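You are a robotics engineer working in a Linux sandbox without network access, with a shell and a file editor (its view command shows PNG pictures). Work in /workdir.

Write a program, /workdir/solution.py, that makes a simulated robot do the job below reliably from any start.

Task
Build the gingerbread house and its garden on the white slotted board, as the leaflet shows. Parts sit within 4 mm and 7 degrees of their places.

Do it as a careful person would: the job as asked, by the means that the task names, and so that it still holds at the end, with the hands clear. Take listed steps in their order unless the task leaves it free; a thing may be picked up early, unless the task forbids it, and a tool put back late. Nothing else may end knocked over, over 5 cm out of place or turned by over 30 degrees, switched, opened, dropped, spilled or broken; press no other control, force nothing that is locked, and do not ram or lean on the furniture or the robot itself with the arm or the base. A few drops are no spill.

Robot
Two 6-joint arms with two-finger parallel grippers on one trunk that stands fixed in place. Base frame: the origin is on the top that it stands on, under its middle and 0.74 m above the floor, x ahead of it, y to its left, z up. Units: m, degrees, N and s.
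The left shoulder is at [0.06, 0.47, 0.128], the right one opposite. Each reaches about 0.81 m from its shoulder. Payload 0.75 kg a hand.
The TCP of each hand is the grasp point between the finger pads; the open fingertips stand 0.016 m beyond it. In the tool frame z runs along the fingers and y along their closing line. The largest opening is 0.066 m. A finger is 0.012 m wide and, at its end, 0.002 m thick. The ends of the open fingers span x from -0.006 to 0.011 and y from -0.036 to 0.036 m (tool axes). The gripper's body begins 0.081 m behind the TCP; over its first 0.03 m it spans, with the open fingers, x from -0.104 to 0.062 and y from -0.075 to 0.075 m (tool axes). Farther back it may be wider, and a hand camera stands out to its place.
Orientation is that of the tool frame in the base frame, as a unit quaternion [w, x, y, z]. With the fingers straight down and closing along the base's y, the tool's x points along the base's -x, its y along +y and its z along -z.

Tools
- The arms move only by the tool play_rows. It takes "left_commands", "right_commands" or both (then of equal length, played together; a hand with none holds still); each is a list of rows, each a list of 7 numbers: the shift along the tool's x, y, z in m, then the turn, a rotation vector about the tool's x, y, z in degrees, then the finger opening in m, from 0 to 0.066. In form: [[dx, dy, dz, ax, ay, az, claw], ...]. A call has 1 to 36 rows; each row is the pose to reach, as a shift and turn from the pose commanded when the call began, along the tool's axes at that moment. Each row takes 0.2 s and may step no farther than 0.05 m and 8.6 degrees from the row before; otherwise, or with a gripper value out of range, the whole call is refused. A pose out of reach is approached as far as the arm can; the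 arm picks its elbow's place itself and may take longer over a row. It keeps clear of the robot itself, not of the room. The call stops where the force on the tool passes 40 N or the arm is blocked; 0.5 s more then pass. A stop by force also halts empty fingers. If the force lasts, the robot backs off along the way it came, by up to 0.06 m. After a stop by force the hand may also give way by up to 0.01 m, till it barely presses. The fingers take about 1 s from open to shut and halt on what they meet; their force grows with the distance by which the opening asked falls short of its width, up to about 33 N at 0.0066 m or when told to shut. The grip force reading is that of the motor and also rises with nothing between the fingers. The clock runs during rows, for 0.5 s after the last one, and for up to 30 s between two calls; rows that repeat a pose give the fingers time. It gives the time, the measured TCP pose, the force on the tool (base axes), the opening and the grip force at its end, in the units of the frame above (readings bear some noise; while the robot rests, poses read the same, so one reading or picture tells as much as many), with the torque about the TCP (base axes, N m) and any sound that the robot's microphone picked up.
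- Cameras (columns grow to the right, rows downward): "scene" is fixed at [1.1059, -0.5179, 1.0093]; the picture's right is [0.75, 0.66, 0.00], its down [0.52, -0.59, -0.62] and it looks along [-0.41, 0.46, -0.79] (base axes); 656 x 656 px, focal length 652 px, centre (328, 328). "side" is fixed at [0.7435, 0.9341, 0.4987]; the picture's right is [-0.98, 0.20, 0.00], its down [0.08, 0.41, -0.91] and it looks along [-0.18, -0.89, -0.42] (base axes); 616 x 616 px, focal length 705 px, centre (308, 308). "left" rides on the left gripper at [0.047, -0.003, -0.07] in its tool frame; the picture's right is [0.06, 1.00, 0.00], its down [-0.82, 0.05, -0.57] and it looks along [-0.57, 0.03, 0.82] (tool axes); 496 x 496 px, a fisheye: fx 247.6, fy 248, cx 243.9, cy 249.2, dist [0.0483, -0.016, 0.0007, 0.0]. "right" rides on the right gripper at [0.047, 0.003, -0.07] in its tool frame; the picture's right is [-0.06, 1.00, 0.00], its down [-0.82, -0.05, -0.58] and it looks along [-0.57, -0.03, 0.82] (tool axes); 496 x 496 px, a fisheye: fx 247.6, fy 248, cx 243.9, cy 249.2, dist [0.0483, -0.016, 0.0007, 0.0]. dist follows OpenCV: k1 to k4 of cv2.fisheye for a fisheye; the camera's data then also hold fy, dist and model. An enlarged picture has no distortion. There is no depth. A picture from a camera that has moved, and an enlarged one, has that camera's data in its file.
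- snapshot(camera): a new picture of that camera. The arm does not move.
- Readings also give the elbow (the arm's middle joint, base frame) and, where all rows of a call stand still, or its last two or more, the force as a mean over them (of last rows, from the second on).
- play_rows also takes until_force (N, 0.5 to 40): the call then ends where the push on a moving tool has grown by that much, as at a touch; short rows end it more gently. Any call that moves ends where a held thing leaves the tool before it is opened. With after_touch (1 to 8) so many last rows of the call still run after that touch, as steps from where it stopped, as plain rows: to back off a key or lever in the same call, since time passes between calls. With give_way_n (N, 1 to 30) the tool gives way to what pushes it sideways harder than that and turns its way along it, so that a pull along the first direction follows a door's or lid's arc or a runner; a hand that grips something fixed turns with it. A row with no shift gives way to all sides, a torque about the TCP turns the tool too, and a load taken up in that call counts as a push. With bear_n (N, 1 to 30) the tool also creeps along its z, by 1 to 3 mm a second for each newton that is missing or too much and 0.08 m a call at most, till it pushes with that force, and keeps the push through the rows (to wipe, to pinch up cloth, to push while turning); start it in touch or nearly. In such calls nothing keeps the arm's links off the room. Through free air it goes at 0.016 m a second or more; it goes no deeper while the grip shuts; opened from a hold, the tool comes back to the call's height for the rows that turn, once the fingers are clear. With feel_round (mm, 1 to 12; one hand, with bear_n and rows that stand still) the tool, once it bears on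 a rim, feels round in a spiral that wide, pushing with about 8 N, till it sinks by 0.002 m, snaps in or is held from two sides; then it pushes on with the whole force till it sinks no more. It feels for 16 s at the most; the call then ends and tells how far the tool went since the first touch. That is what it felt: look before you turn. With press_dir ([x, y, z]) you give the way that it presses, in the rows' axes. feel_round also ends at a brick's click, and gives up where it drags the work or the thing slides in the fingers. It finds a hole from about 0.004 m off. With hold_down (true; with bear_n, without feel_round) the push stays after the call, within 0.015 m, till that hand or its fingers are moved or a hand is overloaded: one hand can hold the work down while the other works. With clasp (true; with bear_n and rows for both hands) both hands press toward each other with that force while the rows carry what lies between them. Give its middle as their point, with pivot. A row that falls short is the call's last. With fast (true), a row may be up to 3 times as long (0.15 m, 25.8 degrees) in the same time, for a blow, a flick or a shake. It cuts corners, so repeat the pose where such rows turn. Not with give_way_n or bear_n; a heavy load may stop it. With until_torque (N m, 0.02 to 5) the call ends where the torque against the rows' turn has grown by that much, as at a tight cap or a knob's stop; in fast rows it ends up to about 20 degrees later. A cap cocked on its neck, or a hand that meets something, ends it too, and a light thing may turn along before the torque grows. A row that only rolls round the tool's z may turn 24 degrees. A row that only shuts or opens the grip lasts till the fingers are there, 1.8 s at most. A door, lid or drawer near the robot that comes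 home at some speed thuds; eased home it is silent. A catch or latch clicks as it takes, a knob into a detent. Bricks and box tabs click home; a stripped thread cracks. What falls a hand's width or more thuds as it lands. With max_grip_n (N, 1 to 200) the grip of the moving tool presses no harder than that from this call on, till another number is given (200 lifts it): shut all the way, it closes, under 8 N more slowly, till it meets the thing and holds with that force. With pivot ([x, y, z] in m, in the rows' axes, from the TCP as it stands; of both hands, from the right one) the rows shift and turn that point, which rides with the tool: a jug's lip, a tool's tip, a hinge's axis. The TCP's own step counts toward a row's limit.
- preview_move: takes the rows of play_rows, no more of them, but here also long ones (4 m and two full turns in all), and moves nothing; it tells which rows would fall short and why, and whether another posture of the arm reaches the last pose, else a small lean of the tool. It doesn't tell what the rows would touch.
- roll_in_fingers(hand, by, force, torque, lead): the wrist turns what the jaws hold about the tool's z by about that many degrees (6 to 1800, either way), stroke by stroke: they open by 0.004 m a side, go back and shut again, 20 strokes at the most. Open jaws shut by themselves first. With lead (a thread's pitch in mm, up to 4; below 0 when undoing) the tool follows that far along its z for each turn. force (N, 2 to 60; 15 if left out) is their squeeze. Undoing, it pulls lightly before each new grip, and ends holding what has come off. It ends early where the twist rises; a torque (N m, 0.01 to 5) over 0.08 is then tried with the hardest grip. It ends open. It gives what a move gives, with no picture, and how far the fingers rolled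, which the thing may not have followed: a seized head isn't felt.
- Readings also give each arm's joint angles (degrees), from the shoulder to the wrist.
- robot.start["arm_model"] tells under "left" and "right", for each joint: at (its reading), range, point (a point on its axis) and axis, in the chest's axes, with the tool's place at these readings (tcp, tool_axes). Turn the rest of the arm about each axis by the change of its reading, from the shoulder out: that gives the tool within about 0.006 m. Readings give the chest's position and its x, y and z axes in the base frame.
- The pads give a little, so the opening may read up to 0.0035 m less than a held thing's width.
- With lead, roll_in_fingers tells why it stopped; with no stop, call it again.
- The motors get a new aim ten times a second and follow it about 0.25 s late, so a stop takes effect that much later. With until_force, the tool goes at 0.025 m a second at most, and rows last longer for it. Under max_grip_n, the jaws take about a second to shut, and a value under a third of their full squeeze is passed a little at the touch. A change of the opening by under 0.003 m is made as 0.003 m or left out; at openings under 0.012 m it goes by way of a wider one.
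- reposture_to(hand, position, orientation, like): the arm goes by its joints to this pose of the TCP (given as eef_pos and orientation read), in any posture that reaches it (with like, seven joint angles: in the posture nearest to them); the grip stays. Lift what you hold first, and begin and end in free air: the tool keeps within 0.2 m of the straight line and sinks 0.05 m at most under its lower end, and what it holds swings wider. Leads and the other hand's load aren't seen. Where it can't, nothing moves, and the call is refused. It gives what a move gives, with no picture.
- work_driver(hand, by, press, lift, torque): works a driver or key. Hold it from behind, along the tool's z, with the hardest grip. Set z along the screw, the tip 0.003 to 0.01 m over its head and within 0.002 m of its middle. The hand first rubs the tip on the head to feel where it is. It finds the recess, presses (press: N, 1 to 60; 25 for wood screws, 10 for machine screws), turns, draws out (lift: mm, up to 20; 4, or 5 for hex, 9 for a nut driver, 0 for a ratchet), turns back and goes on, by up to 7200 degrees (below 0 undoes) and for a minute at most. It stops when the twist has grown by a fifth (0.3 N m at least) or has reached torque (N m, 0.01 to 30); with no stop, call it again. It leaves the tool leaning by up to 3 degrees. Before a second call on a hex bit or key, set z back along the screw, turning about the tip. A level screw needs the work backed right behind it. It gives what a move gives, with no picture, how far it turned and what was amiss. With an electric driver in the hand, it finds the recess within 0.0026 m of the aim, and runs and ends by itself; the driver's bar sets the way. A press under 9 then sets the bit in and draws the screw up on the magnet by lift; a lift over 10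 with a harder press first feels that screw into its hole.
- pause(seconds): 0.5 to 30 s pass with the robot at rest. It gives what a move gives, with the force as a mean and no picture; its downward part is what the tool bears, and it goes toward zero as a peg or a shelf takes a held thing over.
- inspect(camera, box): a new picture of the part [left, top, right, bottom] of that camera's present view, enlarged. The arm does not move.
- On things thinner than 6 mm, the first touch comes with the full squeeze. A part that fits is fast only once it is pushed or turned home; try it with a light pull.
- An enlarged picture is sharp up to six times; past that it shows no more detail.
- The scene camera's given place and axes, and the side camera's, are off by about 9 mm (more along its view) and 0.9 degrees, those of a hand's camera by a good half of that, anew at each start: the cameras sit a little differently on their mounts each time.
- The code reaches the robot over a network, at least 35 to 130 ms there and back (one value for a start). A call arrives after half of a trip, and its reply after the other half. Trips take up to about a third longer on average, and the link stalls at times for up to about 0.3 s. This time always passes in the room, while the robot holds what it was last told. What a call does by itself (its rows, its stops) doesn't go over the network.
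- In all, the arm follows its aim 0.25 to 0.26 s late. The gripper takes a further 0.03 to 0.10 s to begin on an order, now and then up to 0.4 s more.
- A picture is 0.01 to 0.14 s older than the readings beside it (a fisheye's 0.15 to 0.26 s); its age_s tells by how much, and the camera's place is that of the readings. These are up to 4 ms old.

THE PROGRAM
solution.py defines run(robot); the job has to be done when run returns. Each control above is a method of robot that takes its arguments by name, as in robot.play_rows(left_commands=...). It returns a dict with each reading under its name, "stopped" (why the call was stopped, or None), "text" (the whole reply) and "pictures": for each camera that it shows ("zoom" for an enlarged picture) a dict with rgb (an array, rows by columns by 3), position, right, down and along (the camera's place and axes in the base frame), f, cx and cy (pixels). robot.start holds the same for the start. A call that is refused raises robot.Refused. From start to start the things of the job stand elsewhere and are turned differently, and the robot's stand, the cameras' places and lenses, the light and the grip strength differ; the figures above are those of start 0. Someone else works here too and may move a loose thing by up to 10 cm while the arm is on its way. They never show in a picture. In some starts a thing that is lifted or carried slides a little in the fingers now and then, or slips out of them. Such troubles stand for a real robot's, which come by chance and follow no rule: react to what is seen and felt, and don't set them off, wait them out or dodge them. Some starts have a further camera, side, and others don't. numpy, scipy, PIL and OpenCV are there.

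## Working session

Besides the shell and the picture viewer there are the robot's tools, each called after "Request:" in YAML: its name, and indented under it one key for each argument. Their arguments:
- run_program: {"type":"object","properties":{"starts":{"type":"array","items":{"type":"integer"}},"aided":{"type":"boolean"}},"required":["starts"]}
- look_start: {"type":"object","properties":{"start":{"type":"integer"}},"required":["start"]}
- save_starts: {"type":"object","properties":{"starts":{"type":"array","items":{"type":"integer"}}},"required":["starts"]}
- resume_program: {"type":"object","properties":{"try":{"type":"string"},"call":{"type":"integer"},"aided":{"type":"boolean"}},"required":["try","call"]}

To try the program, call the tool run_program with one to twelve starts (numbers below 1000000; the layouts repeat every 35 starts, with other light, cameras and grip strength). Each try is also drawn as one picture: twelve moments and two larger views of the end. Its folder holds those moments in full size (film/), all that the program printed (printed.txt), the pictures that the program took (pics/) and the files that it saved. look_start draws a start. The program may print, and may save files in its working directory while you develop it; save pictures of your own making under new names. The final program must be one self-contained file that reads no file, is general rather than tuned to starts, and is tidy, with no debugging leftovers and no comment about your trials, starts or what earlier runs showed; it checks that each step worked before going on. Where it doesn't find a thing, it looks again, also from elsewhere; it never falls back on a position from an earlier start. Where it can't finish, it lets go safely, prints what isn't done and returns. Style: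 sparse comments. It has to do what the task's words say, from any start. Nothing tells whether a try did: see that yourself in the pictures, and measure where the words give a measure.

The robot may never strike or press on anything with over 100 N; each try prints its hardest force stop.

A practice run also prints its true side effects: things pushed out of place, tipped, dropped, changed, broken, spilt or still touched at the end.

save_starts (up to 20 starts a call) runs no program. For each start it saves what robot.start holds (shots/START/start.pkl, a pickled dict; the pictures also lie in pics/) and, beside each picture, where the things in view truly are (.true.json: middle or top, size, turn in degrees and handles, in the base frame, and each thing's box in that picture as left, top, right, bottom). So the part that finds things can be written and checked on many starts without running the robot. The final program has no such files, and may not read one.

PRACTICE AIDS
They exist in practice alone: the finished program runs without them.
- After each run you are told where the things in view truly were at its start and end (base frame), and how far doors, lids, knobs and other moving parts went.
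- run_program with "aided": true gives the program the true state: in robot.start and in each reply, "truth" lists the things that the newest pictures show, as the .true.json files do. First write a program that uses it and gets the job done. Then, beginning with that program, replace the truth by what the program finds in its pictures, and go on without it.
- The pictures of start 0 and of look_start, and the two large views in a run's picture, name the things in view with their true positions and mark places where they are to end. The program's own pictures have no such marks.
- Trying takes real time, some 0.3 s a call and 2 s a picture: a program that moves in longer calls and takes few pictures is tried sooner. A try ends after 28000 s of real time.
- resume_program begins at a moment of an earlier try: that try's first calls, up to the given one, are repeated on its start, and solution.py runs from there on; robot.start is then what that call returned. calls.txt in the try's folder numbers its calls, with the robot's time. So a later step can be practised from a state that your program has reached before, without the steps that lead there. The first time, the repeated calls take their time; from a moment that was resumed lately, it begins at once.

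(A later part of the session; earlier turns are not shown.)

```bash
cd /workdir && cat src/b_vision.py src/c_find.py
```

```text
# ---------------------------------------------------------------- vision

# Colour clusters: class, then mean and spread of log(R/G), log(B/G) and log brightness.
CLUSTERS = [
    (TEAL, -.26, -.24, 4.8, .06, .06, .4), (TEAL, -.25, -.3, 3.8, .09, .1, .45),
    (WHITE, .02, -.19, 5.35, .04, .08, .17), (WHITE, .07, -.31, 4.8, .045, .09, .4),
    (GINGER, .6, -1.17, 3.35, .09, .22, .3), (GINGER, .53, -.97, 4.4, .09, .19, .33), (GINGER, .44, -.75, 4.1, .08, .13, .55),
    (GREEN, -.38, -1.13, 3.5, .17, .24, .45), (GREEN, -.58, -1.0, 4.3, .14, .2, .4), (GREEN, -.18, -.75, 4.0, .11, .17, .55),
    (RED, .9, -.72, 3.4, .11, .14, .5), (RED, 1.22, -.62, 4.15, .17, .18, .5),
    (PINK, .5, -.15, 5.15, .13, .06, .17), (PINK, .75, -.35, 4.5, .1, .14, .33), (BLUE, -.45, .17, 4.4, .18, .12, .5),
    (DARK, .4, -.55, 2.65, .18, .2, .3), (DARK, .1, -.28, 3.1, .12, .15, .5),
    (WOOD, .23, -.45, 4.75, .05, .07, .3), (WOOD, .21, -.52, 4.0, .07, .11, .4), (CREAM, .13, -.41, 4.85, .055, .05, .35)]


def lookup(image, u):
    flat = u.reshape(-1, 2).astype(np.float32)
    rows = -(-len(flat) // 1024)
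    grid = np.resize(flat, (rows, 1024, 2))
    values = cv2.remap(image, grid, None, cv2.INTER_LINEAR, borderMode=cv2.BORDER_REPLICATE)
    return values.reshape(rows * 1024, -1)[:len(flat)].reshape(u.shape[:-1] + image.shape[2:])


def camera_pose(picture):
    T = shift(*np.array(picture['position']) * 1000)
    T[:3, :3] = Rotation.from_matrix(np.c_[picture['right'], picture['down'], picture['along']]).as_matrix()
    return T


class View:
    """A picture with its lens, the body that stands for its camera, and the parts of the robot that block it."""

    def __init__(self, picture, camera, shade=()):
        self.camera, self.shade = camera, list(shade)
        self.rgb = np.asarray(picture['rgb'], np.float32)
        self.size = np.array(self.rgb.shape[1::-1])
        self.f = np.array([picture['f'], picture.get('fy', picture['f'])])
        self.c = np.array([picture['cx'], picture['cy']]) - .5
        self.dist = picture['dist'] if picture.get('model') == 'fisheye' else None
        self.tone = np.sqrt(cv2.GaussianBlur(self.rgb, (0, 0), .5) + 4) * 16
        self.maps = {}

    def project(self, points):
        p = apply(inv(self.camera.T), points)
        if self.dist is None:
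            return p[..., :2] / np.maximum(p[..., 2:], 1e-3) * self.f + self.c
        r = norm(p[..., :2], axis=-1, keepdims=True) + 1e-9
        a = np.arctan2(r, p[..., 2:])
        a = np.minimum(a, 1.6)
        return p[..., :2] / r * a * np.polyval([*self.dist[::-1], 1], a * a) * self.f + self.c

    def rays(self, u):
        m = (np.asarray(u, float) - self.c) / self.f
        if self.dist is not None:
            a = r = norm(m, axis=-1, keepdims=True) + 1e-9
            for _ in range(5):
                a = r / np.polyval([*self.dist[::-1], 1], a * a)
            m = m / r * np.tan(np.minimum(a, 1.5))
        return unit(np.concatenate([m, np.ones_like(m[..., :1])], -1)) @ self.camera.T[:3, :3].T

    def on_plane(self, u, z):
        eye, d = self.camera.T[:3, 3], self.rays(u)
        return eye + d * (z - eye[2]) / np.minimum(d[..., 2:], -1e-3)

    def inside(self, u, border=4):
        ok = np.all((u > border) & (u < self.size - 1 - border), -1)
        return ok if self.dist is None else ok & (norm((u - self.c) / self.f, axis=-1) < 1.07)

    def colour(self, colour, blur=0):
        """How much each pixel looks like this colour class."""
        if not self.maps:
            log = np.log(cv2.GaussianBlur(self.rgb, (0, 0), .6) + 6)
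            r, g, b = cv2.split(log)
            features = r - g, b - g, (r + g + b) / 3
            like = np.zeros((len(COLOURS),) + r.shape, np.float32)
            for c, *numbers in CLUSTERS:
                d = 1 + sum(np.square((x - m) / s) for x, m, s in zip(features, numbers, numbers[3:])) / 5
                like[c] += 1 / (np.square(np.square(d)) * np.float32(np.prod(numbers[3:]) ** .5))
            total = like[:CREAM].sum(0) + 1e-3
            like[CREAM] /= like[CREAM] + total / 2
            like[:CREAM] /= total
            like[ANY] = 1
            self.maps = {(c, 0): m for c, m in enumerate(like)}
        if (colour, blur) not in self.maps:
            self.maps[colour, blur] = cv2.GaussianBlur(self.maps[colour, 0], (0, 0), blur)
        return self.maps[colour, blur]

    def freeze(self):
        self.camera, self.shade = self.camera.frozen(), [body.frozen() for body in self.shade]
        return self

    def shaded(self):
        u = np.stack(np.meshgrid(*[np.arange(2., n, 4) for n in self.size]), -1)
        points = self.camera.T[:3, 3] + self.rays(u).reshape(-1, 3) * max(self.camera.T[2, 3] * 1.3, 200)
        mask = self.hidden(points, []).reshape(u.shape[:2]).astype(np.uint8)
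        return cv2.resize(mask, tuple(self.size), interpolation=cv2.INTER_NEAREST)

    def hidden(self, points, blockers, owner=None):
        eye = self.camera.T[:3, 3]
        ray = points - eye
        length = norm(ray, axis=1)
        out = np.zeros(len(points), bool)
        for body in blockers + self.shade:
            margin = 0 if body is owner else body.margin
            c = body.centre - eye
            along = np.clip(ray @ c / length, 0, length)
            near = np.flatnonzero(~out & (norm(ray * (along / length)[:, None] - c, axis=1) < body.shape.radius + margin))
            if len(near):
                I = inv(body.T)
                out[near] = body.shape.entry(apply(I, points[near]), apply(I, eye), margin).max(1) >= 0
        return out

    def edges(self, body, blockers, spacing):
        """Visible edge samples in the body's frame: point, direction, outward, colour, is outline."""
        shape, T = body.shape, body.T
        eye = apply(inv(T), self.camera.T[:3, 3])
        e = shape.edges
        sight = unit(eye - e[:, :3])
        f1, f2 = np.sum(sight * e[:, 6:9], 1), np.sum(sight * e[:, 9:12], 1)
        rim = e[:, 13] > 0
        outline = np.where(rim, f1 > .15, (f1 > 0) != (f2 > 0))
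        crease = (np.minimum(f1, f2) > .12) & (np.sum(e[:, 6:9] * e[:, 9:12], 1) < .8) & ~rim
        outward = np.where(rim[:, None], e[:, 9:12], unit(e[:, 6:9] + e[:, 9:12]))
        across = unit(np.cross(e[:, 3:6], sight))
        across *= np.sign(np.sum(across * outward, 1))[:, None]
        rounding = across - (e[:, 6:9] + e[:, 9:12]) / (1 + np.sum(e[:, 6:9] * e[:, 9:12], 1))[:, None]
        rows = np.c_[e[:, :3] + shape.bevel * rounding * outline[:, None], e[:, 3:6], outward, e[:, 12], outline, e[:, 14],
                     unit(e[:, 6:9] + e[:, 9:12] * ~rim[:, None]) * (.25 + shape.bevel * outline[:, None])]
        rows = rows[outline | crease]
        if shape.ball:
            centre, radius, colour = shape.ball
            rows[:, 9] = ANY
            axis, d = unit(eye - centre), norm(eye - centre)
            a = unit(np.cross(axis, [.3, .5, .8]))
            ring = np.array([np.cos(t) * a + np.sin(t) * np.cross(axis, a) for t in np.arange(48) * np.pi / 24])
            out = ring * np.sqrt(max(1 - (radius / d) ** 2, 0)) + axis * radius / d
            rows = np.vstack([rows, np.c_[centre + radius * out, np.cross(axis, ring), out,
                                          np.tile([colour, 1, radius * np.pi / 24], (48, 1)), out * .5]])
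        p = apply(T, rows[:, :3])
        u = self.project(p)
        pixels = norm(self.project(p + rows[:, 3:6] @ T[:3, :3].T * .1) - u, axis=1) * 10 * rows[:, 11]
        keep = self.inside(u) & ((np.arange(len(u)) * .618034) % 1 < pixels / spacing)
        rows = rows[keep]
        return rows[~self.hidden(apply(T, rows[:, :3] + rows[:, 12:15]), blockers, body), :11]


class Fit:
    """Moves the free bodies so that the edges of the shown ones match the pictures.

    free maps each body to the covariance of its pose about its pivot.
    """

    def __init__(self, views, shown, free, blockers, spacing=4.):
        self.views, self.shown, self.blockers, self.spacing = views, shown, blockers, spacing
        self.free = list(free)
        self.start, self.turned = [body.rel for body in free], [np.eye(4) for _ in free]
        self.root = np.zeros((6 * len(free),) * 2)
        for i, cov in enumerate(free.values()):
            values, axes = np.linalg.eigh(cov)
            self.root[6 * i:6 * i + 6, 6 * i:6 * i + 6] = axes * np.sqrt(np.maximum(values, 0))
        self.root = self.root[:, norm(self.root, axis=0) > 1e-5]
        self.x = np.zeros(self.root.shape[1])
        self.cov = np.eye(len(self.x))
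        self.tally = {}
        self.sample()

    def sample(self):
        self.sets = [(view, body, rows) for view in self.views for body in self.shown
                     for rows in [view.edges(body, self.blockers, self.spacing)] if len(rows)]

    def set(self, x, chosen=slice(None)):
        self.x = self.x.copy()
        self.x[chosen] = x
        for body, rel, v, turned in zip(self.free, self.start, (self.root @ self.x).reshape(-1, 6), self.turned):
            body.rel = rel @ about(body.pivot, from_twist(v)) @ turned

    def linear(self):
        """Pixels, outward normals, pixel Jacobians and pixels per mm of all samples."""
        out = []
        for view, body, rows in self.sets:
            T = body.T
            p = apply(T, rows[:, :3])
            u = view.project(p[:, None] + np.r_[np.zeros((1, 3)), np.eye(3) * .05])
            u, dp = u[:, 0], (u[:, 1:] - u[:, :1]).transpose(0, 2, 1) * 20
            t = unit(np.einsum('nij,nj->ni', dp, rows[:, 3:6] @ T[:3, :3].T))
            n = t[:, ::-1] * [1, -1]
            n *= np.where(np.einsum('ni,nij,nj->n', n, dp, rows[:, 6:9] @ T[:3, :3].T) < 0, -1, 1)[:, None]
            J = np.zeros((len(p), 2, len(self.root)))
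            for i, node in enumerate(self.free):
                sign = (node in body.line()) - (node in view.camera.line())
                if sign:
                    N = node.T
                    d = dp @ N[:3, :3] * sign
                    J[..., 6 * i:6 * i + 3] = d
                    J[..., 6 * i + 3:6 * i + 6] = np.cross((apply(inv(N), p) - node.pivot)[:, None], d)
            out.append((u, n, J @ self.root, norm(dp, axis=(1, 2)) / 1.41))
        return [np.concatenate(part) for part in zip(*out)]

    def groups(self, shown):
        """Indices of the outline samples of each view and colour."""
        found, first = {}, 0
        for view, body, rows in self.sets:
            for colour in np.unique(rows[:, 9]).astype(int) if body in shown else ():
                index = first + np.flatnonzero((rows[:, 9] == colour) & (rows[:, 10] > 0))
                found[view, colour] = np.r_[found.get((view, colour), index[:0]), index]
            first += len(rows)
        return {key: index for key, index in found.items() if len(index)}

    def search(self, moved=None, shown=None, tries=240):
        """Coarse stage: a shrinking random search for the pose whose outlines enclose the right colours."""
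        rng = np.random.default_rng(len(self.x))
        chosen = np.flatnonzero(np.abs(self.root[np.repeat([b in (moved or self.free) for b in self.free], 6)]).sum(0))
        block = np.ix_(chosen, chosen)
        mean, cov, one = self.x[chosen], self.cov[block], np.eye(len(chosen))
        for stage in range(15):
            if stage % 4 == 0:
                if stage:
                    self.set(mean, chosen)
                    self.sample()
                base, groups = mean, self.groups(shown or self.shown)
                if not groups:
                    return self
                u, n, J, _ = self.linear()
                stride = 1 + sum(map(len, groups.values())) // 260
                groups, J = {key: index[::stride] for key, index in groups.items()}, J[..., chosen]
                Jn = np.einsum('ni,nid->nd', n, J)[np.concatenate(list(groups.values()))]
            width = np.sqrt(np.mean(np.sum(Jn @ cov * Jn, 1)))
            if width < (.7 if stage else 1.5):
                break
            blur = int(2 ** np.clip(np.round(np.log2(width * .3)), 0, 3))
            x = mean + rng.standard_normal((tries, len(mean))) @ np.linalg.cholesky(cov + 1e-9 * one).T
            x[0] = mean
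            score = -.4 * np.sum(x * x, 1)
            for (view, colour), index in groups.items():
                w = u[index] + np.einsum('nid,kd->kni', J[index], x - base, optimize=True)
                image, d = view.colour(colour, blur), n[index] * blur * 1.6
                score += (lookup(image, w - d) - lookup(image, w + d)).sum(1) * stride
            best = x[np.argsort(-score)[:tries // 10]]
            weights = np.linspace(1, .1, len(best))
            step = best - mean
            mean = np.average(best, 0, weights)
            cov = .25 * cov + .6 * np.cov(best.T, aweights=weights).reshape(cov.shape) + .1 * step.T @ step / len(best)
        if stage:
            self.set(mean, chosen)
            self.cov[block] = np.linalg.inv(np.linalg.inv(9 * cov + 1e-9 * one) + one)
            self.sample()
        return self

    def aim(self, part, doubt):
        """Turns a lollipop about its ball until its stick lies on a bar, which may be lighter or darker than its ground."""
        a, b = np.meshgrid(*[np.arange(-.5, .5, .018)] * 2)
        turns = about((0, 0, STICK), turn(0, a.ravel()) @ turn(1, b.ravel()))
        poses, ball = part.T @ turns, apply(part.T, (0, 0, STICK))
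        axis = apply(poses, np.outer(np.linspace(2.5, STICK - BALL, 14), UP))
        score = -2 * (a * a + b * b).ravel() / doubt ** 2
        for view in self.views:
            eye = view.camera.T[:3, 3]
            sight = unit(axis - eye)
            side = unit(np.cross(sight, poses[:, None, :3, 2]))
            onward = np.cross(sight[:, :1], side[:, :1])

            def step(points, way):
                u = view.project(points[:, :, None] + way[:, :, None] * [[1.5], [3.6]])
                change = norm(np.diff(lookup(view.tone, u), axis=2)[:, :, 0], axis=-1)
                return change / (change + 12)

            seen = view.inside(view.project(axis)) & (norm(np.cross(sight, ball - eye), axis=-1) > BALL + 1)
            seen[seen] = ~view.hidden(axis[seen], [body for body in self.blockers if body is not part])
            bar = np.minimum(step(axis, side), step(axis, -side)) - .3
            bar[:, :1] += 3 * (step(axis[:, :1], onward) - .4)
            score += np.sum(bar * seen, 1)
        log('   aim', score.max(), np.degrees([a.ravel()[score.argmax()], b.ravel()[score.argmax()]]), level=2)  #D
        i = self.free.index(part)
        self.turned[i] = self.turned[i] @ turns[score.argmax()]
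        self.set(self.x)
        self.sample()

    def refine(self, rounds=5):
        """Fine stage: pairs each sample with a nearby colour step and solves for the poses."""
        reach = np.arange(-7, 8.)
        for k in range(rounds):
            if not self.sets:
                return self
            if k == 2:
                self.sample()
                if not self.sets:
                    return self
            u, n, J, scale = self.linear()
            J = np.einsum('ni,nid->nd', n, J)
            w = u[:, None] + reach[:, None] * n[:, None]
            side = (n[:, ::-1] * [1, -1])[:, None]
            profile, first = np.zeros(w.shape[:2] + (3,), np.float32), 0
            for view, _, rows in self.sets:
                i = slice(first, first + len(rows))
                profile[i] = sum(lookup(view.tone, w[i] + s * side[i]) for s in (-1, 0, 1)) / 3
                first += len(rows)
            slope = norm(profile[:, 2:] - profile[:, :-2], axis=2)
            a, b, c = slope[:, :-2], slope[:, 1:-1], slope[:, 2:]
            offset = reach[2:-2] + np.clip(.5 * (a - c) / np.minimum(a - 2 * b + c, -1e-6), -.5, .5)
            strength = np.where((b > a) & (b >= c) & (b > 7), b / (b + 25), 0)
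            outline = np.zeros(len(u), bool)
            for (view, colour), index in self.groups(self.shown).items():
                like = lookup(view.colour(colour), w[index])
                strength[index] *= np.clip(.45 + like[:, :-4] - .7 * like[:, 4:], .12, 1.2)
                outline[index] = True
            noise = np.hypot(.45, .15 * scale) * np.where(outline, 1, 1.6)
            width = np.hypot(noise * 1.6, np.sqrt(np.sum(J @ self.cov * J, 1)) + 2 * .4 ** k)
            merit = strength / (1 + (offset / width[:, None]) ** 2) ** 1.5
            pick = merit.argmax(1)
            r, sure = offset[np.arange(len(u)), pick], strength[np.arange(len(u)), pick]
            x = self.x
            for j in range(4):
                miss = (r - J @ (x - self.x)) / np.hypot(noise * 1.5, width * .5 ** j)
                weight = np.minimum(sure * 2, 1) / (1 + miss ** 2) ** 2 / noise ** 2 * self.spacing / 12
                information = J.T * weight @ J
                x = np.linalg.solve(information + np.eye(len(x)), J.T * weight @ (r + J @ self.x))
            hit = (sure > .1) & (np.abs(r - J @ (x - self.x)) < 2 * noise)
            self.cov = np.linalg.inv(information + np.eye(len(x)))
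            self.set(x)
        self.tally, first = {}, 0
        for view, body, rows in self.sets:
            i = slice(first, first + len(rows))
            self.tally[view, body] = outline[i].sum(), (hit & outline)[i].sum(), np.sum((hit * np.minimum(sure * 3, 1))[i] - .3)
            first += len(rows)
        self.residual = u, n, r, hit  #D
        return self

    def count(self, bodies, views=None):
        """The outline samples in view, those of them that were found, and the support by all edges."""
        return np.sum([self.tally.get((view, body), (0, 0, 0)) for view in views or self.views for body in bodies], 0)

    def seen(self, *bodies, views=None):
        return self.count(bodies, views)[0]

    def share(self, *bodies, views=None):
        """The part of these bodies' visible outlines that was found in the pictures."""
        return self.count(bodies, views)[1] / (self.seen(*bodies, views=views) + 3)

    def agreement(self, *bodies):
        """Like share, but the picture that agrees least counts as much as all together."""
        shares = [self.share(*bodies, views=[v]) for v in self.views if self.seen(*bodies, views=[v]) > 25]
        return (self.share(*bodies) + min(shares + [self.share(*bodies)])) / 2

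    def covariance(self, body):
        root = self.root[6 * self.free.index(body):][:6]
        return root @ self.cov @ root.T

    def undo(self):
        for body, rel in zip(self.free, self.start):
            body.rel = rel


# ---------------------------------------------------------------- finding things anywhere

BASES = ('board', 'house rack', 'garden rack')
REGION = np.array([(130, -700), (790, 720)])


def rests(kind):
    """The attitudes in which a thing may be found."""
    if kind in TAB:
        return [np.eye(4), turn(0, rad(90))]
    if kind in LOLLIPOPS:
        return [turn(1, rad(a)) for a in (0, 25, 45, 60, 72, 81, 90, 100, 115, 135)]
    if kind == 'chimney':
        return [np.eye(4), turn(0, rad(90)), turn(1, rad(90)), turn(0, np.pi)]
    return [np.eye(4), turn(0, rad(140)), turn(1, rad(160))] if kind == 'roof' else [np.eye(4)]


def gaps(shape, poses, others):
    """Clearance between a shape at each of these poses and the other bodies or the table."""
    p = apply(poses, shape.cloud[::1 + len(shape.cloud) // 60])
    least = apply(poses, shape.corners)[..., 2].min(1)
    centres = apply(poses, shape.centre[None])[:, 0]
    for other in others:
        near = other.distance(centres) < shape.radius + 5
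        if near.any():
            least[near] = np.minimum(least[near], other.distance(p[near]).min(1))
    return least


class Evidence:
    """For each colour, where a picture shows it although no known thing accounts for it."""

    def __init__(self, view, known):
        self.view, self.maps = view, {}
        size = tuple(view.size[::-1])
        self.taken, self.covered = np.zeros((len(COLOURS),) + size, np.uint8), view.shaded.copy()
        for body in known:
            for points, colour in body.shape.pieces:
                flat = body.kind in BASES + ('leaflet',)
                u = view.project(apply(body.T, body.shape.cloud if flat and len(body.shape.pieces) == 1 else points))
                hull = cv2.convexHull(np.clip(u, -9000, 9000).round().astype(np.int32))
                for image in (list(self.taken) if body.kind == 'leaflet' else [self.taken[colour]]) + [self.covered] * (not flat):
                    cv2.fillConvexPoly(image, hull, 1)
                    cv2.polylines(image, [hull], True, 1, 3)

    def map(self, colour):
        if colour not in self.maps:
            like = self.view.colour(colour)
            self.maps[colour] = like * (1 - self.taken[colour]) - .6 * (1 - like) * (1 - self.covered)
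        return self.maps[colour]

    def peaks(self, colour, radius, count):
        """Pixels at the middle of the strongest blobs of about this size (mm) over the table."""
        view = self.view
        u = np.stack(np.meshgrid(*[np.arange(0, n, 2.) for n in view.size]), -1)
        p = view.on_plane(u, 20)
        size = radius * view.f[0] / 2 / norm(p - view.camera.T[:3, 3], axis=-1)
        valid = view.inside(u, 1) & np.all((p[..., :2] > REGION[0]) & (p[..., :2] < REGION[1]), -1)
        level = np.clip(np.round(np.log2(size * .6) * 2), 0, 9)
        small, value = np.maximum(self.map(colour), 0)[::2, ::2] * valid, np.zeros(valid.shape)
        for k in np.unique(level[valid]):
            value[valid & (level == k)] = cv2.GaussianBlur(small, (0, 0), 2 ** (k / 2))[valid & (level == k)]
        found = []
        while len(found) < count and value.max() > .1:
            i = np.unravel_index(value.argmax(), value.shape)
            found.append(u[i])
            value[norm(u - u[i], axis=-1) < 2.4 * size[i]] = 0
        return found

    def score(self, poses, skin):
        """The area of the right colour, less that of a wrong one, and the area in view."""
        p = apply(poses, skin[:, :3])
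        normal = skin[:, 3:6] @ np.swapaxes(poses[:, :3, :3], 1, 2)
        u = self.view.project(p)
        area = np.maximum(np.sum(normal * unit(self.view.camera.T[:3, 3] - p), -1), 0) * skin[:, 7] * self.view.inside(u, 1)
        total = 0
        for colour in np.unique(skin[:, 6]).astype(int):
            i = skin[:, 6] == colour
            total = total + np.sum(area[:, i] * lookup(self.map(colour), u[:, i]), 1)
        return np.array([total, area.sum(1)])


def colour_match(body, views, known):
    score, area = sum(Evidence(view, known).score(body.T[None], body.shape.skin(700)) for view in views)
    return score[0] / (area[0] + 1)


def propose(kind, views, known, count=3):
    """Poses in which a thing of this kind would explain the pictures, best first, each with its quality."""
    shape, rng = SHAPES[kind], np.random.default_rng(0)
    large = kind in BASES + ('leaflet',)
    evidence = [Evidence(view, known) for view in views]
    middle = shape.ball[0] if shape.ball else shape.centre
    key, radius = shape.ball[:0:-1] if shape.ball else (shape.pieces[0][1], shape.radius * .5)
    skins = [shape.skin(n) for n in (120, 700)]
    for k, T in RACK_SEATS.get(kind, ()):
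        if k in TAB:
            skins = [np.vstack([s, np.c_[apply(T, t[:, :3]), t[:, 3:6] @ T[:3, :3].T, t[:, 6:]]])
                     for s, t in zip(skins, (SHAPES[k].skin(14), SHAPES[k].skin(50)))]
    solid = [b for b in known if b.kind in SHAPES]

    def merit(poses, skin, lawful=True):
        score, area = sum(e.score(poses, skin) for e in evidence)
        if lawful and not large:
            score = score - area * np.minimum(.04 * np.maximum(np.abs(gaps(shape, poses, solid)) - 1.5, 0), .6)
        return score, score / (area + 1)

    attitudes = np.array([turn(2, a) @ R for R in rests(kind) for a in rad(np.arange(0, 360, 12))])
    offsets = apply(attitudes, middle[None])[:, 0]
    heights = offsets[:, 2] - apply(attitudes, shape.corners)[..., 2].min(1)
    levels, stray = ([0, 5, 14, 20, 28], 0) if shape.ball else ([0] * 60, .45) if large else ([0, 14, 20] * 5, .4)
    seeds, spots = [], []
    for e in evidence:
        for u in e.peaks(key, radius, 3):
            spot = e.view.on_plane(u, 20)
            if any(norm(spot - s) < .6 * radius for s in spots):
                continue
            spots.append(spot)
            poses = np.tile(attitudes, (len(levels), 1, 1))
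            z = np.add.outer(levels, heights).reshape(-1, 1)
            poses[:, :3, 3] = e.view.on_plane(u[None], z) - np.tile(offsets, (len(levels), 1))
            poses[:, :2, 3] += rng.standard_normal((len(poses), 2)) * radius * stray
            poses = poses[np.argsort(-merit(poses, skins[0], False)[0])[:120]]
            score = merit(poses, skins[1])[0]
            for _ in range(4 if large else 2):
                seeds.append((score.max(), poses[score.argmax()]))
                score[np.sum(poses[:, :3, :3] * seeds[-1][1][:3, :3], (1, 2)) > 2.6] = -np.inf
    found = []
    for _, T in sorted(seeds, key=lambda s: -s[0])[:2 * count + 2]:
        width = np.array([radius * .2, radius * .2, 3 * (not large), .1 * (not large), .1 * (not large), .15])
        for k in range(7):
            v = rng.standard_normal((50, 6)) * width * .68 ** k
            v[0] = 0
            c = apply(T, middle)
            moves = np.tile(np.eye(4), (len(v), 1, 1))
            moves[:, :3, :3] = Rotation.from_rotvec(v[:, 3:]).as_matrix()
            moves[:, :3, 3] = c + v[:, :3] - moves[:, :3, :3] @ c
            score, quality = merit(moves @ T, skins[1])
            T = moves[score.argmax()] @ T
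        found.append((score.max(), quality[score.argmax()], T))
    return [(T, quality) for _, quality, T in sorted(found, key=lambda f: -f[0])[:count]]
```

```bash
cd /workdir && cat src/d_arm.py src/e_plan.py
```

```text
# ---------------------------------------------------------------- arms

UPPER, FORE, HAND, CRANK = 305.85, 300.06, 199.72, rad(11.22)
LOWEST, HIGHEST = rad([-100, -80, 31, -150, 14, -170]), rad([100, 66, 150, 150, 120, 170])
STIFFNESS = np.array([183, 304, 416, 70, 94, 30])
DOWN = np.diag([-1., 1, -1, 1])


class Interrupted(Exception):
    """Something went otherwise than planned; the step has to be looked at and planned again."""


class Missing(Interrupted):
    """A part is not where it was thought to be."""


class Awkward(Interrupted):
    """A part has to be put down and taken anew."""


class Failed(Exception):
    """The job cannot be finished."""


def chain(q, upper=UPPER, fore=FORE):
    """The upper arm, forearm, wrist and tool as seen from the shoulder."""
    q = np.moveaxis(q, -1, 0)
    shoulder = turn(2, q[0]) @ turn(1, q[1] + CRANK)
    elbow = shoulder @ shift(z=upper) @ turn(1, q[2] - CRANK)
    wrist = elbow @ shift(z=fore) @ turn(2, q[3]) @ turn(1, q[4])
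    return shoulder, elbow, wrist, wrist @ turn(2, q[5]) @ shift(z=HAND)


def solve(T, upper=UPPER, fore=FORE):
    x, y, z = np.moveaxis(T[..., :3, 3] - HAND * T[..., :3, 2], -1, 0)
    waist = np.arctan2(y, x)
    bend = np.arccos(np.clip((x * x + y * y + z * z - upper ** 2 - fore ** 2) / (2 * upper * fore), -1, 1))
    pitch = np.arctan2(np.hypot(x, y), z) - np.arctan2(fore * np.sin(bend), upper + fore * np.cos(bend))
    M = inv(turn(2, waist) @ turn(1, pitch + bend)) @ T
    return np.stack([waist, pitch - CRANK, bend + CRANK, np.arctan2(M[..., 1, 2], M[..., 0, 2]),
                     np.arccos(np.clip(M[..., 2, 2], -1, 1)), np.arctan2(M[..., 2, 1], -M[..., 2, 0])], -1)


def strain(q, slack=0.):
    """The cost of a posture: it grows near the joints' limits and is infinite beyond them."""
    room = np.minimum(q - LOWEST, HIGHEST - q)
    cost = np.sum(np.clip(1 - room / rad([20, 20, 30, 70, 25, 15]), 0, 1) ** 2, -1) * 3
    return np.where(room.min(-1) < -slack, np.inf, cost)


def torques(q, force=np.zeros(3)):
    """What the arm's weight asks of each joint (kg m), and what a force at the pads does (N m)."""
    shoulder, elbow, wrist, tool = chain(q)
    axes = np.array([UP, shoulder[:3, 1], elbow[:3, 1], elbow[:3, 2], wrist[:3, 1], wrist[:3, 2]])
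    points = np.array([T[:3, 3] for T in (shoulder, shoulder, elbow, wrist, wrist, wrist)])
    levers = [np.cross(axes, p - points) / 1000 for p in (elbow[:3, 3], wrist[:3, 3], *apply(tool, [(-10, 0, -110), PAD]))]
    weight = sum(-m * lever[:, 2] * (np.arange(6) < n) for m, lever, n in zip((.6, .4, .7), levers, (2, 3, 6)))
    return weight, levers[3] @ force


class Arm:
    """One arm. It learns where its tool truly is, and how far its soft joints trail their commands."""

    def __init__(self, robot, name):
        self.robot, self.name, self.side = robot, name, 1 if name == 'left' else -1
        self.base = shift(60, 470 * self.side, 128)
        # Errors of the joints' zeros, the base's place and tilt, the two long links and the tool's pose.
        self.error = np.zeros(19)
        self.error_cov = np.diag(np.r_[rad([1.5, 1.2, 1.2, 3, 3, 3]), 16, 16, 5, rad([.2, .2]), 2.5, 2.5,
                                       5, 5, 5, rad([.3, .3, .3])] ** 2)
        # For each joint: sag per torque, friction, friction per torque, and what these leave unexplained here.
        self.lag = rad([[0, 1.85, 1.6, 8, 6, 0], [.3, .22, .33, .13, .08, .3], [0, .8, .6, 0, 0, 0], [0] * 6]).T
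        self.lag_cov = np.array([np.diag(s ** 2) for s in rad(
            [[0, .2, .3, 2, 2, 0], [.06, .12, .1, .04, .04, .06], [0, .25, .2, 0, 0, 0], [.05] * 6]).T])
        self.way, self.held, self.q = np.zeros(6), None, None
        self.tool = Body('tool', np.eye(4))
        self.fingers = [Body('finger', np.eye(4), self.tool, shape) for shape in FINGERS]
        self.palm = [Body('palm', np.eye(4), self.tool, shape) for shape in PALM]
        self.links = [Body('link', np.eye(4), None, shape) for shape in LINKS]
        for body in self.palm + self.links + self.fingers:
            body.margin = 1.5 if body in self.fingers else 6.
        self.read(robot.start)
        self.opening = min(self.width, 66.)
        self.camera = Body('camera', camera_pose(robot.start['pictures'][name]), self.tool)
        self.resume(sagging=True)

    def poses(self, q, e=None):
        e = self.error if e is None else e
        base = self.base @ from_twist(np.r_[e[6:11], 0])
        upper, fore, _, tool = chain(q + e[:6], UPPER + e[11], FORE + e[12])
        return base @ upper, base @ fore, base @ tool @ from_twist(e[13:])

    def joints(self, T):
        """The joint readings at which the tool truly is at T."""
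        e = self.error
        base = self.base @ from_twist(np.r_[e[6:11], 0])
        return solve(inv(base) @ T @ inv(from_twist(e[13:])), UPPER + e[11], FORE + e[12]) - e[:6]

    def locate(self, q):
        if self.q is not None:
            moved = min(norm((q - self.q) * [500, 500, 400, 200, 200, 100]) / 200, 1)
            self.error_cov[13:, 13:] += moved * spread(.4, .4, .4, .1, .1, .1)
        self.q = q
        self.links[0].T, self.links[1].T, self.tool.T = self.poses(q)

    def read(self, reply):
        self.reply = reply
        w, *xyz = reply[self.name + '_orientation']
        T = shift(*np.array(reply[self.name + '_eef_pos']) * 1000)
        T[:3, :3] = Rotation.from_quat([*xyz, w]).as_matrix()
        self.locate(solve(inv(self.base) @ T))
        self.width = reply[self.name + '_grip_width'] * 1000
        for finger, side in zip(self.fingers, (1, -1)):
            finger.rel = shift(y=side * self.width / 2)

    def jacobian(self):
        steps = np.sqrt(np.diag(self.error_cov)) * .1
        I = inv(self.poses(self.q)[2])
        return np.array([to_twist(I @ self.poses(self.q, self.error + d)[2]) for d in np.diag(steps)]).T / steps

    def uncertainty(self):
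        J = self.jacobian()
        return J @ self.error_cov @ J.T + spread(.2, .2, .2, .06, .06, .06)

    def learn(self, cov):
        """Takes in the tool's pose as a fit has left it."""
        prior = self.uncertainty()
        gain = self.error_cov @ self.jacobian().T @ np.linalg.inv(prior)
        seen = self.tool.T
        for _ in range(2):
            self.error += gain @ to_twist(inv(self.poses(self.q)[2]) @ seen)
        self.error_cov -= gain @ (prior - cov) @ gain.T
        self.locate(self.q)

    @staticmethod
    def terms(q, way):
        weight = torques(q)[0]
        return np.c_[weight, -way, -way * np.abs(weight), np.ones(6)]

    def resume(self, sagging=False):
        """Guesses the commanded pose from the readings."""
        self.command = self.base @ chain(self.q - sagging * np.sum(self.lag * self.terms(self.q, 0 * self.way), 1))[3]
        self.aim, self.in_step = self.q, False

    def resync(self):
        x, y, z, w = Rotation.from_matrix(self.command[:3, :3]).as_quat()
        try:
            self.read(self.robot.reposture_to(hand=self.name, position=(self.command[:3, 3] / 1000).tolist(),
                                              orientation=[float(v) for v in (w, x, y, z)],
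                                              like=list(self.reply[self.name + '_joint angles'])))
            self.in_step = True
        except self.robot.Refused as refusal:
            log('resync refused', refusal)  #D
            pass

    def send(self, commands, openings, **options):
        rows, last = [], self.command
        for T, opening in zip(commands, openings):
            far, turned = apart(last, T)
            n = int(max(far / 48, turned / rad(8.4))) + 1
            rows += [(blend(last, T, (i + 1) / n), opening) for i in range(n)]
            last = T
        for first in range(0, len(rows), 36):
            part, I = rows[first:first + 36], inv(self.command)
            numbers = [np.r_[to_twist(I @ T) / [1000, 1000, 1000, DEG, DEG, DEG], np.clip(opening / 1000, 0, .066)].tolist()
                       for T, opening in part]
            self.read(self.robot.play_rows(**{self.name + '_commands': numbers}, **options))
            self.command, self.opening = part[-1]
            if self.reply['stopped']:
                log('STOPPED', self.reply['text'])  #D
                self.resume()
                raise Interrupted(self.reply['stopped'])

    def follow(self, path, opening=None, touching=False, force=np.zeros(3)):
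        """Plays postures, one a row, leading each joint by its sag, its friction and the force it is to exert."""
        last, slid, commands = self.aim if touching else self.q, np.zeros(6), []
        for q in path:
            moving = np.abs(q - last) > rad(.04)
            way = np.where(moving, np.sign(q - last), self.way)
            slid = slid * (way == self.way) + moving * np.abs(q - last)
            last, self.way = np.where(moving, q, last), way
            terms = self.terms(q, way)
            commands.append(q - np.sum(self.lag * terms, 1) + torques(q, force)[1] / STIFFNESS)
        self.aim, start = path[-1], self.q
        openings = np.broadcast_to(self.opening if opening is None else opening, len(path))
        self.send(self.base @ chain(np.array(commands))[3], openings)
        if not touching and self.in_step:
            log('LAG', self.name, *np.degrees(np.r_[start, path[-1], commands[-1], self.q, slid]).round(3).astype(str), *self.way, self.held is not None, level=3)  #D
            self.lag_cov[:, 3, 3] += rad(.015) ** 2 + rad(.05) ** 2 * np.minimum(np.abs(self.q - start) / rad(10), 1)
            lever = np.einsum('jab,jb->ja', self.lag_cov, terms)
            noise = rad([.1, .15, .3, .15, .25, .2]) * np.where(slid > rad(.4), 1, 4)
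            gain = lever / (np.sum(lever * terms, 1) + noise ** 2)[:, None]
            self.lag += gain * np.clip(self.q - path[-1], -rad(.8), rad(.8))[:, None]
            self.lag_cov -= gain[:, :, None] * lever[:, None]
        log('  follow', len(path), 'dq', np.degrees(self.q - path[-1]), 'way', self.way.astype(int), 'dp', self.tool.T[:3, 3] - self.poses(path[-1])[2][:3, 3], 'F', self.reply[self.name + '_wrist_force'], level=2)  #D

    def timed(self, postures, pace):
        """Rows along these postures, easing in and out; pace is the longest step in mm."""
        postures = np.array(postures)
        fine = np.vstack([np.linspace(a, b, 12, endpoint=False) for a, b in zip(postures, postures[1:])] + [postures[-1:]])
        T = self.poses(fine)[2]
        steps = inv(T[:-1]) @ T[1:]
        turned = np.arccos(np.clip((np.trace(steps, axis1=1, axis2=2) - 2) / 2, -1, 1))
        along = np.r_[0, np.cumsum(np.maximum(norm(steps[:, :3, 3], axis=1), turned * 270))] / pace
        n = int(along[-1] + 2)
        speed = np.minimum(np.minimum(np.arange(1, n + 1), np.arange(n, 0, -1) - .4) / 2, 1)
        marks = np.r_[np.cumsum(speed) / speed.sum(), 1] * along[-1]
        return np.array([np.interp(marks, along, joint) for joint in fine.T]).T

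    def straight(self, start, poses):
        """Postures along straight lines from a posture through these poses."""
        path = [self.poses(start)[2]]
        for T in poses:
            last, n = path[-1], int(apart(path[-1], T)[0] / 12) + 1
            path += [blend(last, T, (i + 1) / n) for i in range(n)]
        q = self.joints(np.array(path))
        q[:, 5] = np.unwrap(np.r_[self.q[5], q[:, 5]])[1:]
        if np.any((q < LOWEST - rad(5)) | (q > HIGHEST + rad(4.5))):
            raise Interrupted('out of reach')
        return q

    def move(self, *poses, pace=10., touching=False, **options):
        self.follow(self.timed(self.straight(self.aim if touching else self.q, poses), pace), touching=touching, **options)

    def carry(self, *poses, **options):
        """Moves the held thing through these poses."""
        self.move(*[T @ inv(self.held.rel) for T in poses], **options)

    def relax(self):
        """Takes the strain out of the joints where they stand."""
        self.way = np.zeros(6)
        self.aim = self.q
        self.follow([self.q], touching=True)

    def grip(self, opening, **options):
        self.send([self.command], [opening], **options)

    def view(self, shade=()):
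        return View(self.robot.snapshot(camera=self.name)['pictures'][self.name], self.camera, shade)

    def calibrate(self):
        """Finds the camera's true place on the hand from the fingertips, which stand out by moving between two pictures."""
        shots = []
        for opening in (14, 66):
            self.grip(opening)
            shots.append((self.view(), [Body('finger', f.T, self.tool, shape) for f, shape in zip(self.fingers, TIPS)]))
        for (view, _), (other, _) in (shots, shots[::-1]):
            view.maps = {(DARK, 0): np.clip((other.tone - view.tone).mean(2) / 8 - .5, 0, 1)}
        given = self.camera.rel
        for offset in sorted(itertools.product((0, -8, 8), repeat=3), key=norm):
            self.camera.rel, cov, shares = shift(*offset) @ given, spread(4, 4, 4, .4, .4, .4), []
            for view, tips in (shots[1], *shots):
                free = {self.camera: cov, **{tip: spread(0, .4, 0, 0, 0, 0) for tip in tips}}
                fit = Fit([view], tips, free, tips).search().refine()
                cov, found = fit.covariance(self.camera) + spread(1.5, 1.5, 1.5, .1, .1, .1), self.camera.rel
                shares.append(fit.share(*tips))
                fit.undo()
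                self.camera.rel = found
            log('calibrate', self.name, np.array(shares), self.camera.rel[:3, 3])  #D
            if min(shares[1:]) > .85:
                return True
        self.camera.rel = given
        return False


# ---------------------------------------------------------------- keeping clear

def clearance(shape, poses, others, cap, table=True):
    """The least distance, up to cap, between a shape at each of these poses and the others or the table."""
    least = np.minimum(apply(poses, shape.corners)[..., 2].min(1), cap) if table else np.full(len(poses), float(cap))
    for other in others:
        rel = inv(other.T) @ poses
        near = np.flatnonzero(other.shape.distance(apply(rel, shape.centre[None])[:, 0]) < shape.radius + cap)
        if len(near):
            reach = shape.distance(apply(inv(rel[near]), other.shape.centre[None])[:, 0])
            near = near[reach < other.shape.radius + cap]
        if len(near):
            least[near] = np.min([least[near], other.shape.distance(apply(rel[near], shape.cloud)).min(1),
                                  shape.distance(apply(inv(rel[near]), other.shape.cloud)).min(1)], 0)
    return least


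def room(arm, q, others, opening, cap, load=None, table=True):
    """The clearance of the arm and its load at each posture, beyond what its coarser parts need anyway."""
    upper, fore, tool = arm.poses(q)
    items = [(f, tool @ shift(y=s * opening / 2), 0) for f, s in zip(FINGERS, (1, -1))]
    items += [(shape, tool, 3) for shape in PALM] + [(LINKS[0], upper, 10), (LINKS[1], fore, 10)]
    items += [(load.shape, tool @ load.rel, 0)] if load else []
    return np.min([clearance(shape, poses, others, cap + need, table) - need for shape, poses, need in items], 0)


def raised(arm, q, height):
    """The posture with the tool that much higher, drawn towards the shoulder as far as need be."""
    T = arm.poses(q)[2]
    inward = unit((arm.base[:3, 3] - T[:3, 3]) * [1, 1, 0])
    options = arm.joints(np.array([shift(*(inward * d + UP * height)) @ T for d in (0, 25, 50, 80, 120)]))
    options[:, 5] = np.clip(q[5] + wrap(options[:, 5] - q[5]), LOWEST[5] + .01, HIGHEST[5] - .01)
    cost = np.minimum(strain(options), 99) + np.arange(5) * .7
    return options[cost.argmin()] if cost.min() < 99 else q - [0, height / 500, 0, 0, 0, 0]


def route(arm, goal, others, opening):
    """Postures that lead to the goal well clear of everything."""
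    def backed(q):
        p = arm.joints(arm.poses(q)[2] @ shift(z=-35))
        return p if np.isfinite(strain(p)) and abs(p[5] - q[5]) < 1 else q

    def ways():
        for first, last in (([arm.q], [goal]), ([arm.q, backed(arm.q)], [backed(goal), goal])):
            yield first + last
            ends = first[-1], last[0]
            heights = [arm.poses(q)[2][2, 3] for q in ends]
            for top in (0, 35, 70, 110, 160, 220):
                a, b = (raised(arm, q, max(heights) + top - z) for q, z in zip(ends, heights))
                yield first + [a, b] + last
            yield first + [a, np.r_[a[0], b[1:]], b] + last
            yield first + [a, np.r_[b[0], a[1:]], b] + last

    best = (-np.inf, None)
    for way in ways():
        q = np.vstack([arm.q, arm.timed(way, 14.)])
        free = room(arm, q, others, opening, 22, arm.held)
        gone = np.r_[0, np.cumsum(norm(np.diff(arm.poses(q)[2][:, :3, 3], axis=0), axis=1))]
        need = np.minimum(20, np.minimum(free[0] - 2 + .2 * gone, free[-1] - 2 + .2 * (gone[-1] - gone)))
        if np.all(free > np.minimum(need - 1, 1)):
            best = max(best, ((free - need).min(), way), key=lambda b: b[0])
        if best[0] >= 0:
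            break
    log('  route', len(best[1] or ()), best[0], level=2)  #D
    if best[1] is None:
        raise Interrupted('no free way')
    return best[1]


# ---------------------------------------------------------------- grasps

def pinch(point, frame, tilt):
    """The tool with its pads at a point: it closes along the frame's y and leans about that axis."""
    return shift(*point) @ frame @ turn(1, rad(tilt)) @ DOWN @ shift(*-PAD)


def symmetries(kind):
    return turn(2, rad(np.arange(0, 360, 15 if kind in LOLLIPOPS else 180)))


@functools.lru_cache(None)
def grasps(kind):
    """The ways to hold a thing: the tool's poses in its frame, the widths gripped and the costs."""
    shape, rows, one, across = SHAPES[kind], [], np.eye(4), turn(2, rad(90))
    if kind in LOLLIPOPS:
        for t, a, b, depth in itertools.product(range(10, 121, 10), (0, -22, 22, -42, 42, -62, 62), (0, 180), (2, -2, -5)):
            tool = pinch((0, 0, STICK), one, t) @ about(PAD, turn(2, rad(a + b))) @ shift(z=depth)
            # The stick must not hide behind the ball from the hand's camera.
            shown = np.degrees(np.arccos(-tool[2, :3] @ SIGHT))
            cost = (t / 60) ** 2 + (a / 25) ** 2 + (max(42 - shown, 0) / 10) ** 2 + (max(shown - 75, 0) / 40) ** 2
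            if shown > 28 and (t > 50 or depth == 2 and abs(a) < 50):
                rows.append((tool, 2 * BALL, cost + (2 - depth) ** 2 / 2.5))
    elif kind == 'roof':
        rows = [(pinch((0, 0, 15), turn(2, rad(a)), t), 22, (t / 35) ** 2)
                for a in range(0, 180, 15) for t in range(-50, 51, 10)]
    elif kind == 'chimney':
        rows = [(pinch((0, 0, z), F, t), 23, (t / 60) ** 2 + abs(z - 21) / 6)
                for F in (one, across) for z in (18, 21, 24) for t in range(-150, 151, 10)]
        rows += [(pinch((0, 0, 16.5), turn(0, rad(a)), t), 33, 10) for a in (90, -90) for t in range(0, 180, 10)]
    elif kind == 'door':
        rows = [(pinch((0, y, z), across, t), 28, (t / 45) ** 2 + abs(y) / 3 + abs(z - 38) / 12)
                for y in (-1.5, 0, 1.5) for z in (32, 38, 42) for t in range(-60, 61, 6)]
    else:
        ring = np.array([(x, 0, z) for x, z in arc(1, 0, 0, 345)])
        liked = min(shape.high[2] - 14, 50)
        for x, z in itertools.product(range(-42, 43, 6), np.arange(shape.high[2] - 6, 22, -5)):
            cover = np.mean(shape.distance(np.vstack([ring * r + (x, 0, z) for r in (2, 4, 6)])) < 0)
            rows += [(pinch((x, 0, z), one, t), 8, (t / 35) ** 2 + (x / 16) ** 2 + ((z - liked) / 20) ** 2 + 8 * (1 - cover))
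                     for t in range(-50, 51, 10) if cover > .7]
    return [np.array(column) for column in zip(*rows)]


def astray(part, T):
    """How far a part's middle is from where it would be at this pose, and by what angle it is turned from it."""
    if part.shape.ball:
        return norm(apply(part.T, part.shape.ball[0]) - apply(T, part.shape.ball[0])), np.arccos(part.T[:3, 2] @ T[:3, 2] * .9999) / 2
    trace = np.trace(inv(T) @ part.T @ symmetries(part.kind), axis1=1, axis2=2).max()
    return norm(part.centre - apply(T, part.shape.centre)), np.arccos(min(trace / 2 - 1, 1))


def gape(width):
    return np.minimum(np.maximum(width + 12, 26), 66)


EXTREMES = np.array(box(5, 14, (15,)) + box((-14, 26), 75, (-73,)) + box((-104, 66), 10, (-90,)) + box(30, 30, (-215,)))


class Stance:
    """The cost of having the hand on a part with each grasp at each of some poses; clearance is checked on demand."""

    def __init__(self, arm, kind, poses, others, lift=40, wanted=True):
        self.arm, self.others, self.lift = arm, others, lift
        self.tools, self.widths, _ = grasps(kind)
        self.poses = (poses[:, None] @ symmetries(kind)).reshape(-1, 4, 4)
        self.cost = np.full((len(self.tools), len(self.poses)), np.inf)
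        lowest = functools.reduce(np.minimum, (self.tools @ np.r_[p, 1] @ self.poses[:, 2].T for p in EXTREMES))
        pairs = np.argwhere((lowest > 1.5) & np.reshape(wanted, (-1, 1)))
        for chunk in np.array_split(pairs, len(pairs) // 3000 + 1):
            q = self.postures(*chunk.T)
            self.cost[tuple(chunk.T)] = strain(q).max(1) + 20 * (np.ptp(q[..., 5], axis=1) > 3)
        self.unchecked, self.bias = np.isfinite(self.cost), 0.

    def postures(self, rows, columns):
        T = self.poses[columns] @ self.tools[rows]
        return self.arm.joints(np.stack([T, T @ shift(z=-18), T @ shift(z=-45), shift(z=self.lift) @ T], 1))

    def check(self, rows, columns):
        """Adds the cost of narrowness to these entries and tells if the first had it already. The rest grow dearer."""
        fresh = self.unchecked[rows, columns]
        for width in np.unique(self.widths[rows[fresh]]):
            i = fresh & (self.widths[rows] == width)
            q = self.postures(rows[i], columns[i])[:, :3]
            free = room(self.arm, q.reshape(-1, 6), self.others, gape(width), 9).reshape(-1, 3).min(1)
            self.cost[rows[i], columns[i]] += np.where(free < 1, np.inf, ((9 - free) / 3.5) ** 2) - self.bias
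        self.unchecked[rows, columns] = False
        self.cost += .12 * self.unchecked
        self.bias += .12
        return not fresh[0]

    def by_grasp(self):
        for _ in range(16):
            self.check(np.arange(len(self.cost)), self.cost.argmin(1))
        return np.where(self.unchecked, np.inf, self.cost).min(1)

    def by_pose(self, costs, count):
        """For each of the given poses, the least cost of taking the part there."""
        for _ in range(12):
            total = (self.cost.T + costs).reshape(count, -1)
            self.check(*np.divmod(total.argmin(1) + np.arange(count) * total.shape[1], len(costs))[::-1])
        return (np.where(self.unchecked, np.inf, self.cost).T + costs).reshape(count, -1).min(1)


def choose(costs, *stances):
    """The grasp that suits all these stances best: its cost, its index, and the pose chosen in each."""
    for _ in range(150):
        total = costs + sum(s.cost.min(1) for s in stances)
        rows = np.argsort(total)[:min(24, np.isfinite(total).sum())]
        if not len(rows):
            break
        if all([s.check(rows, s.cost[rows].argmin(1)) for s in stances]):
            return (total[rows[0]], rows[0], *[s.cost[rows[0]].argmin() for s in stances])
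    return (np.inf,) + (0,) * (1 + len(stances))
```

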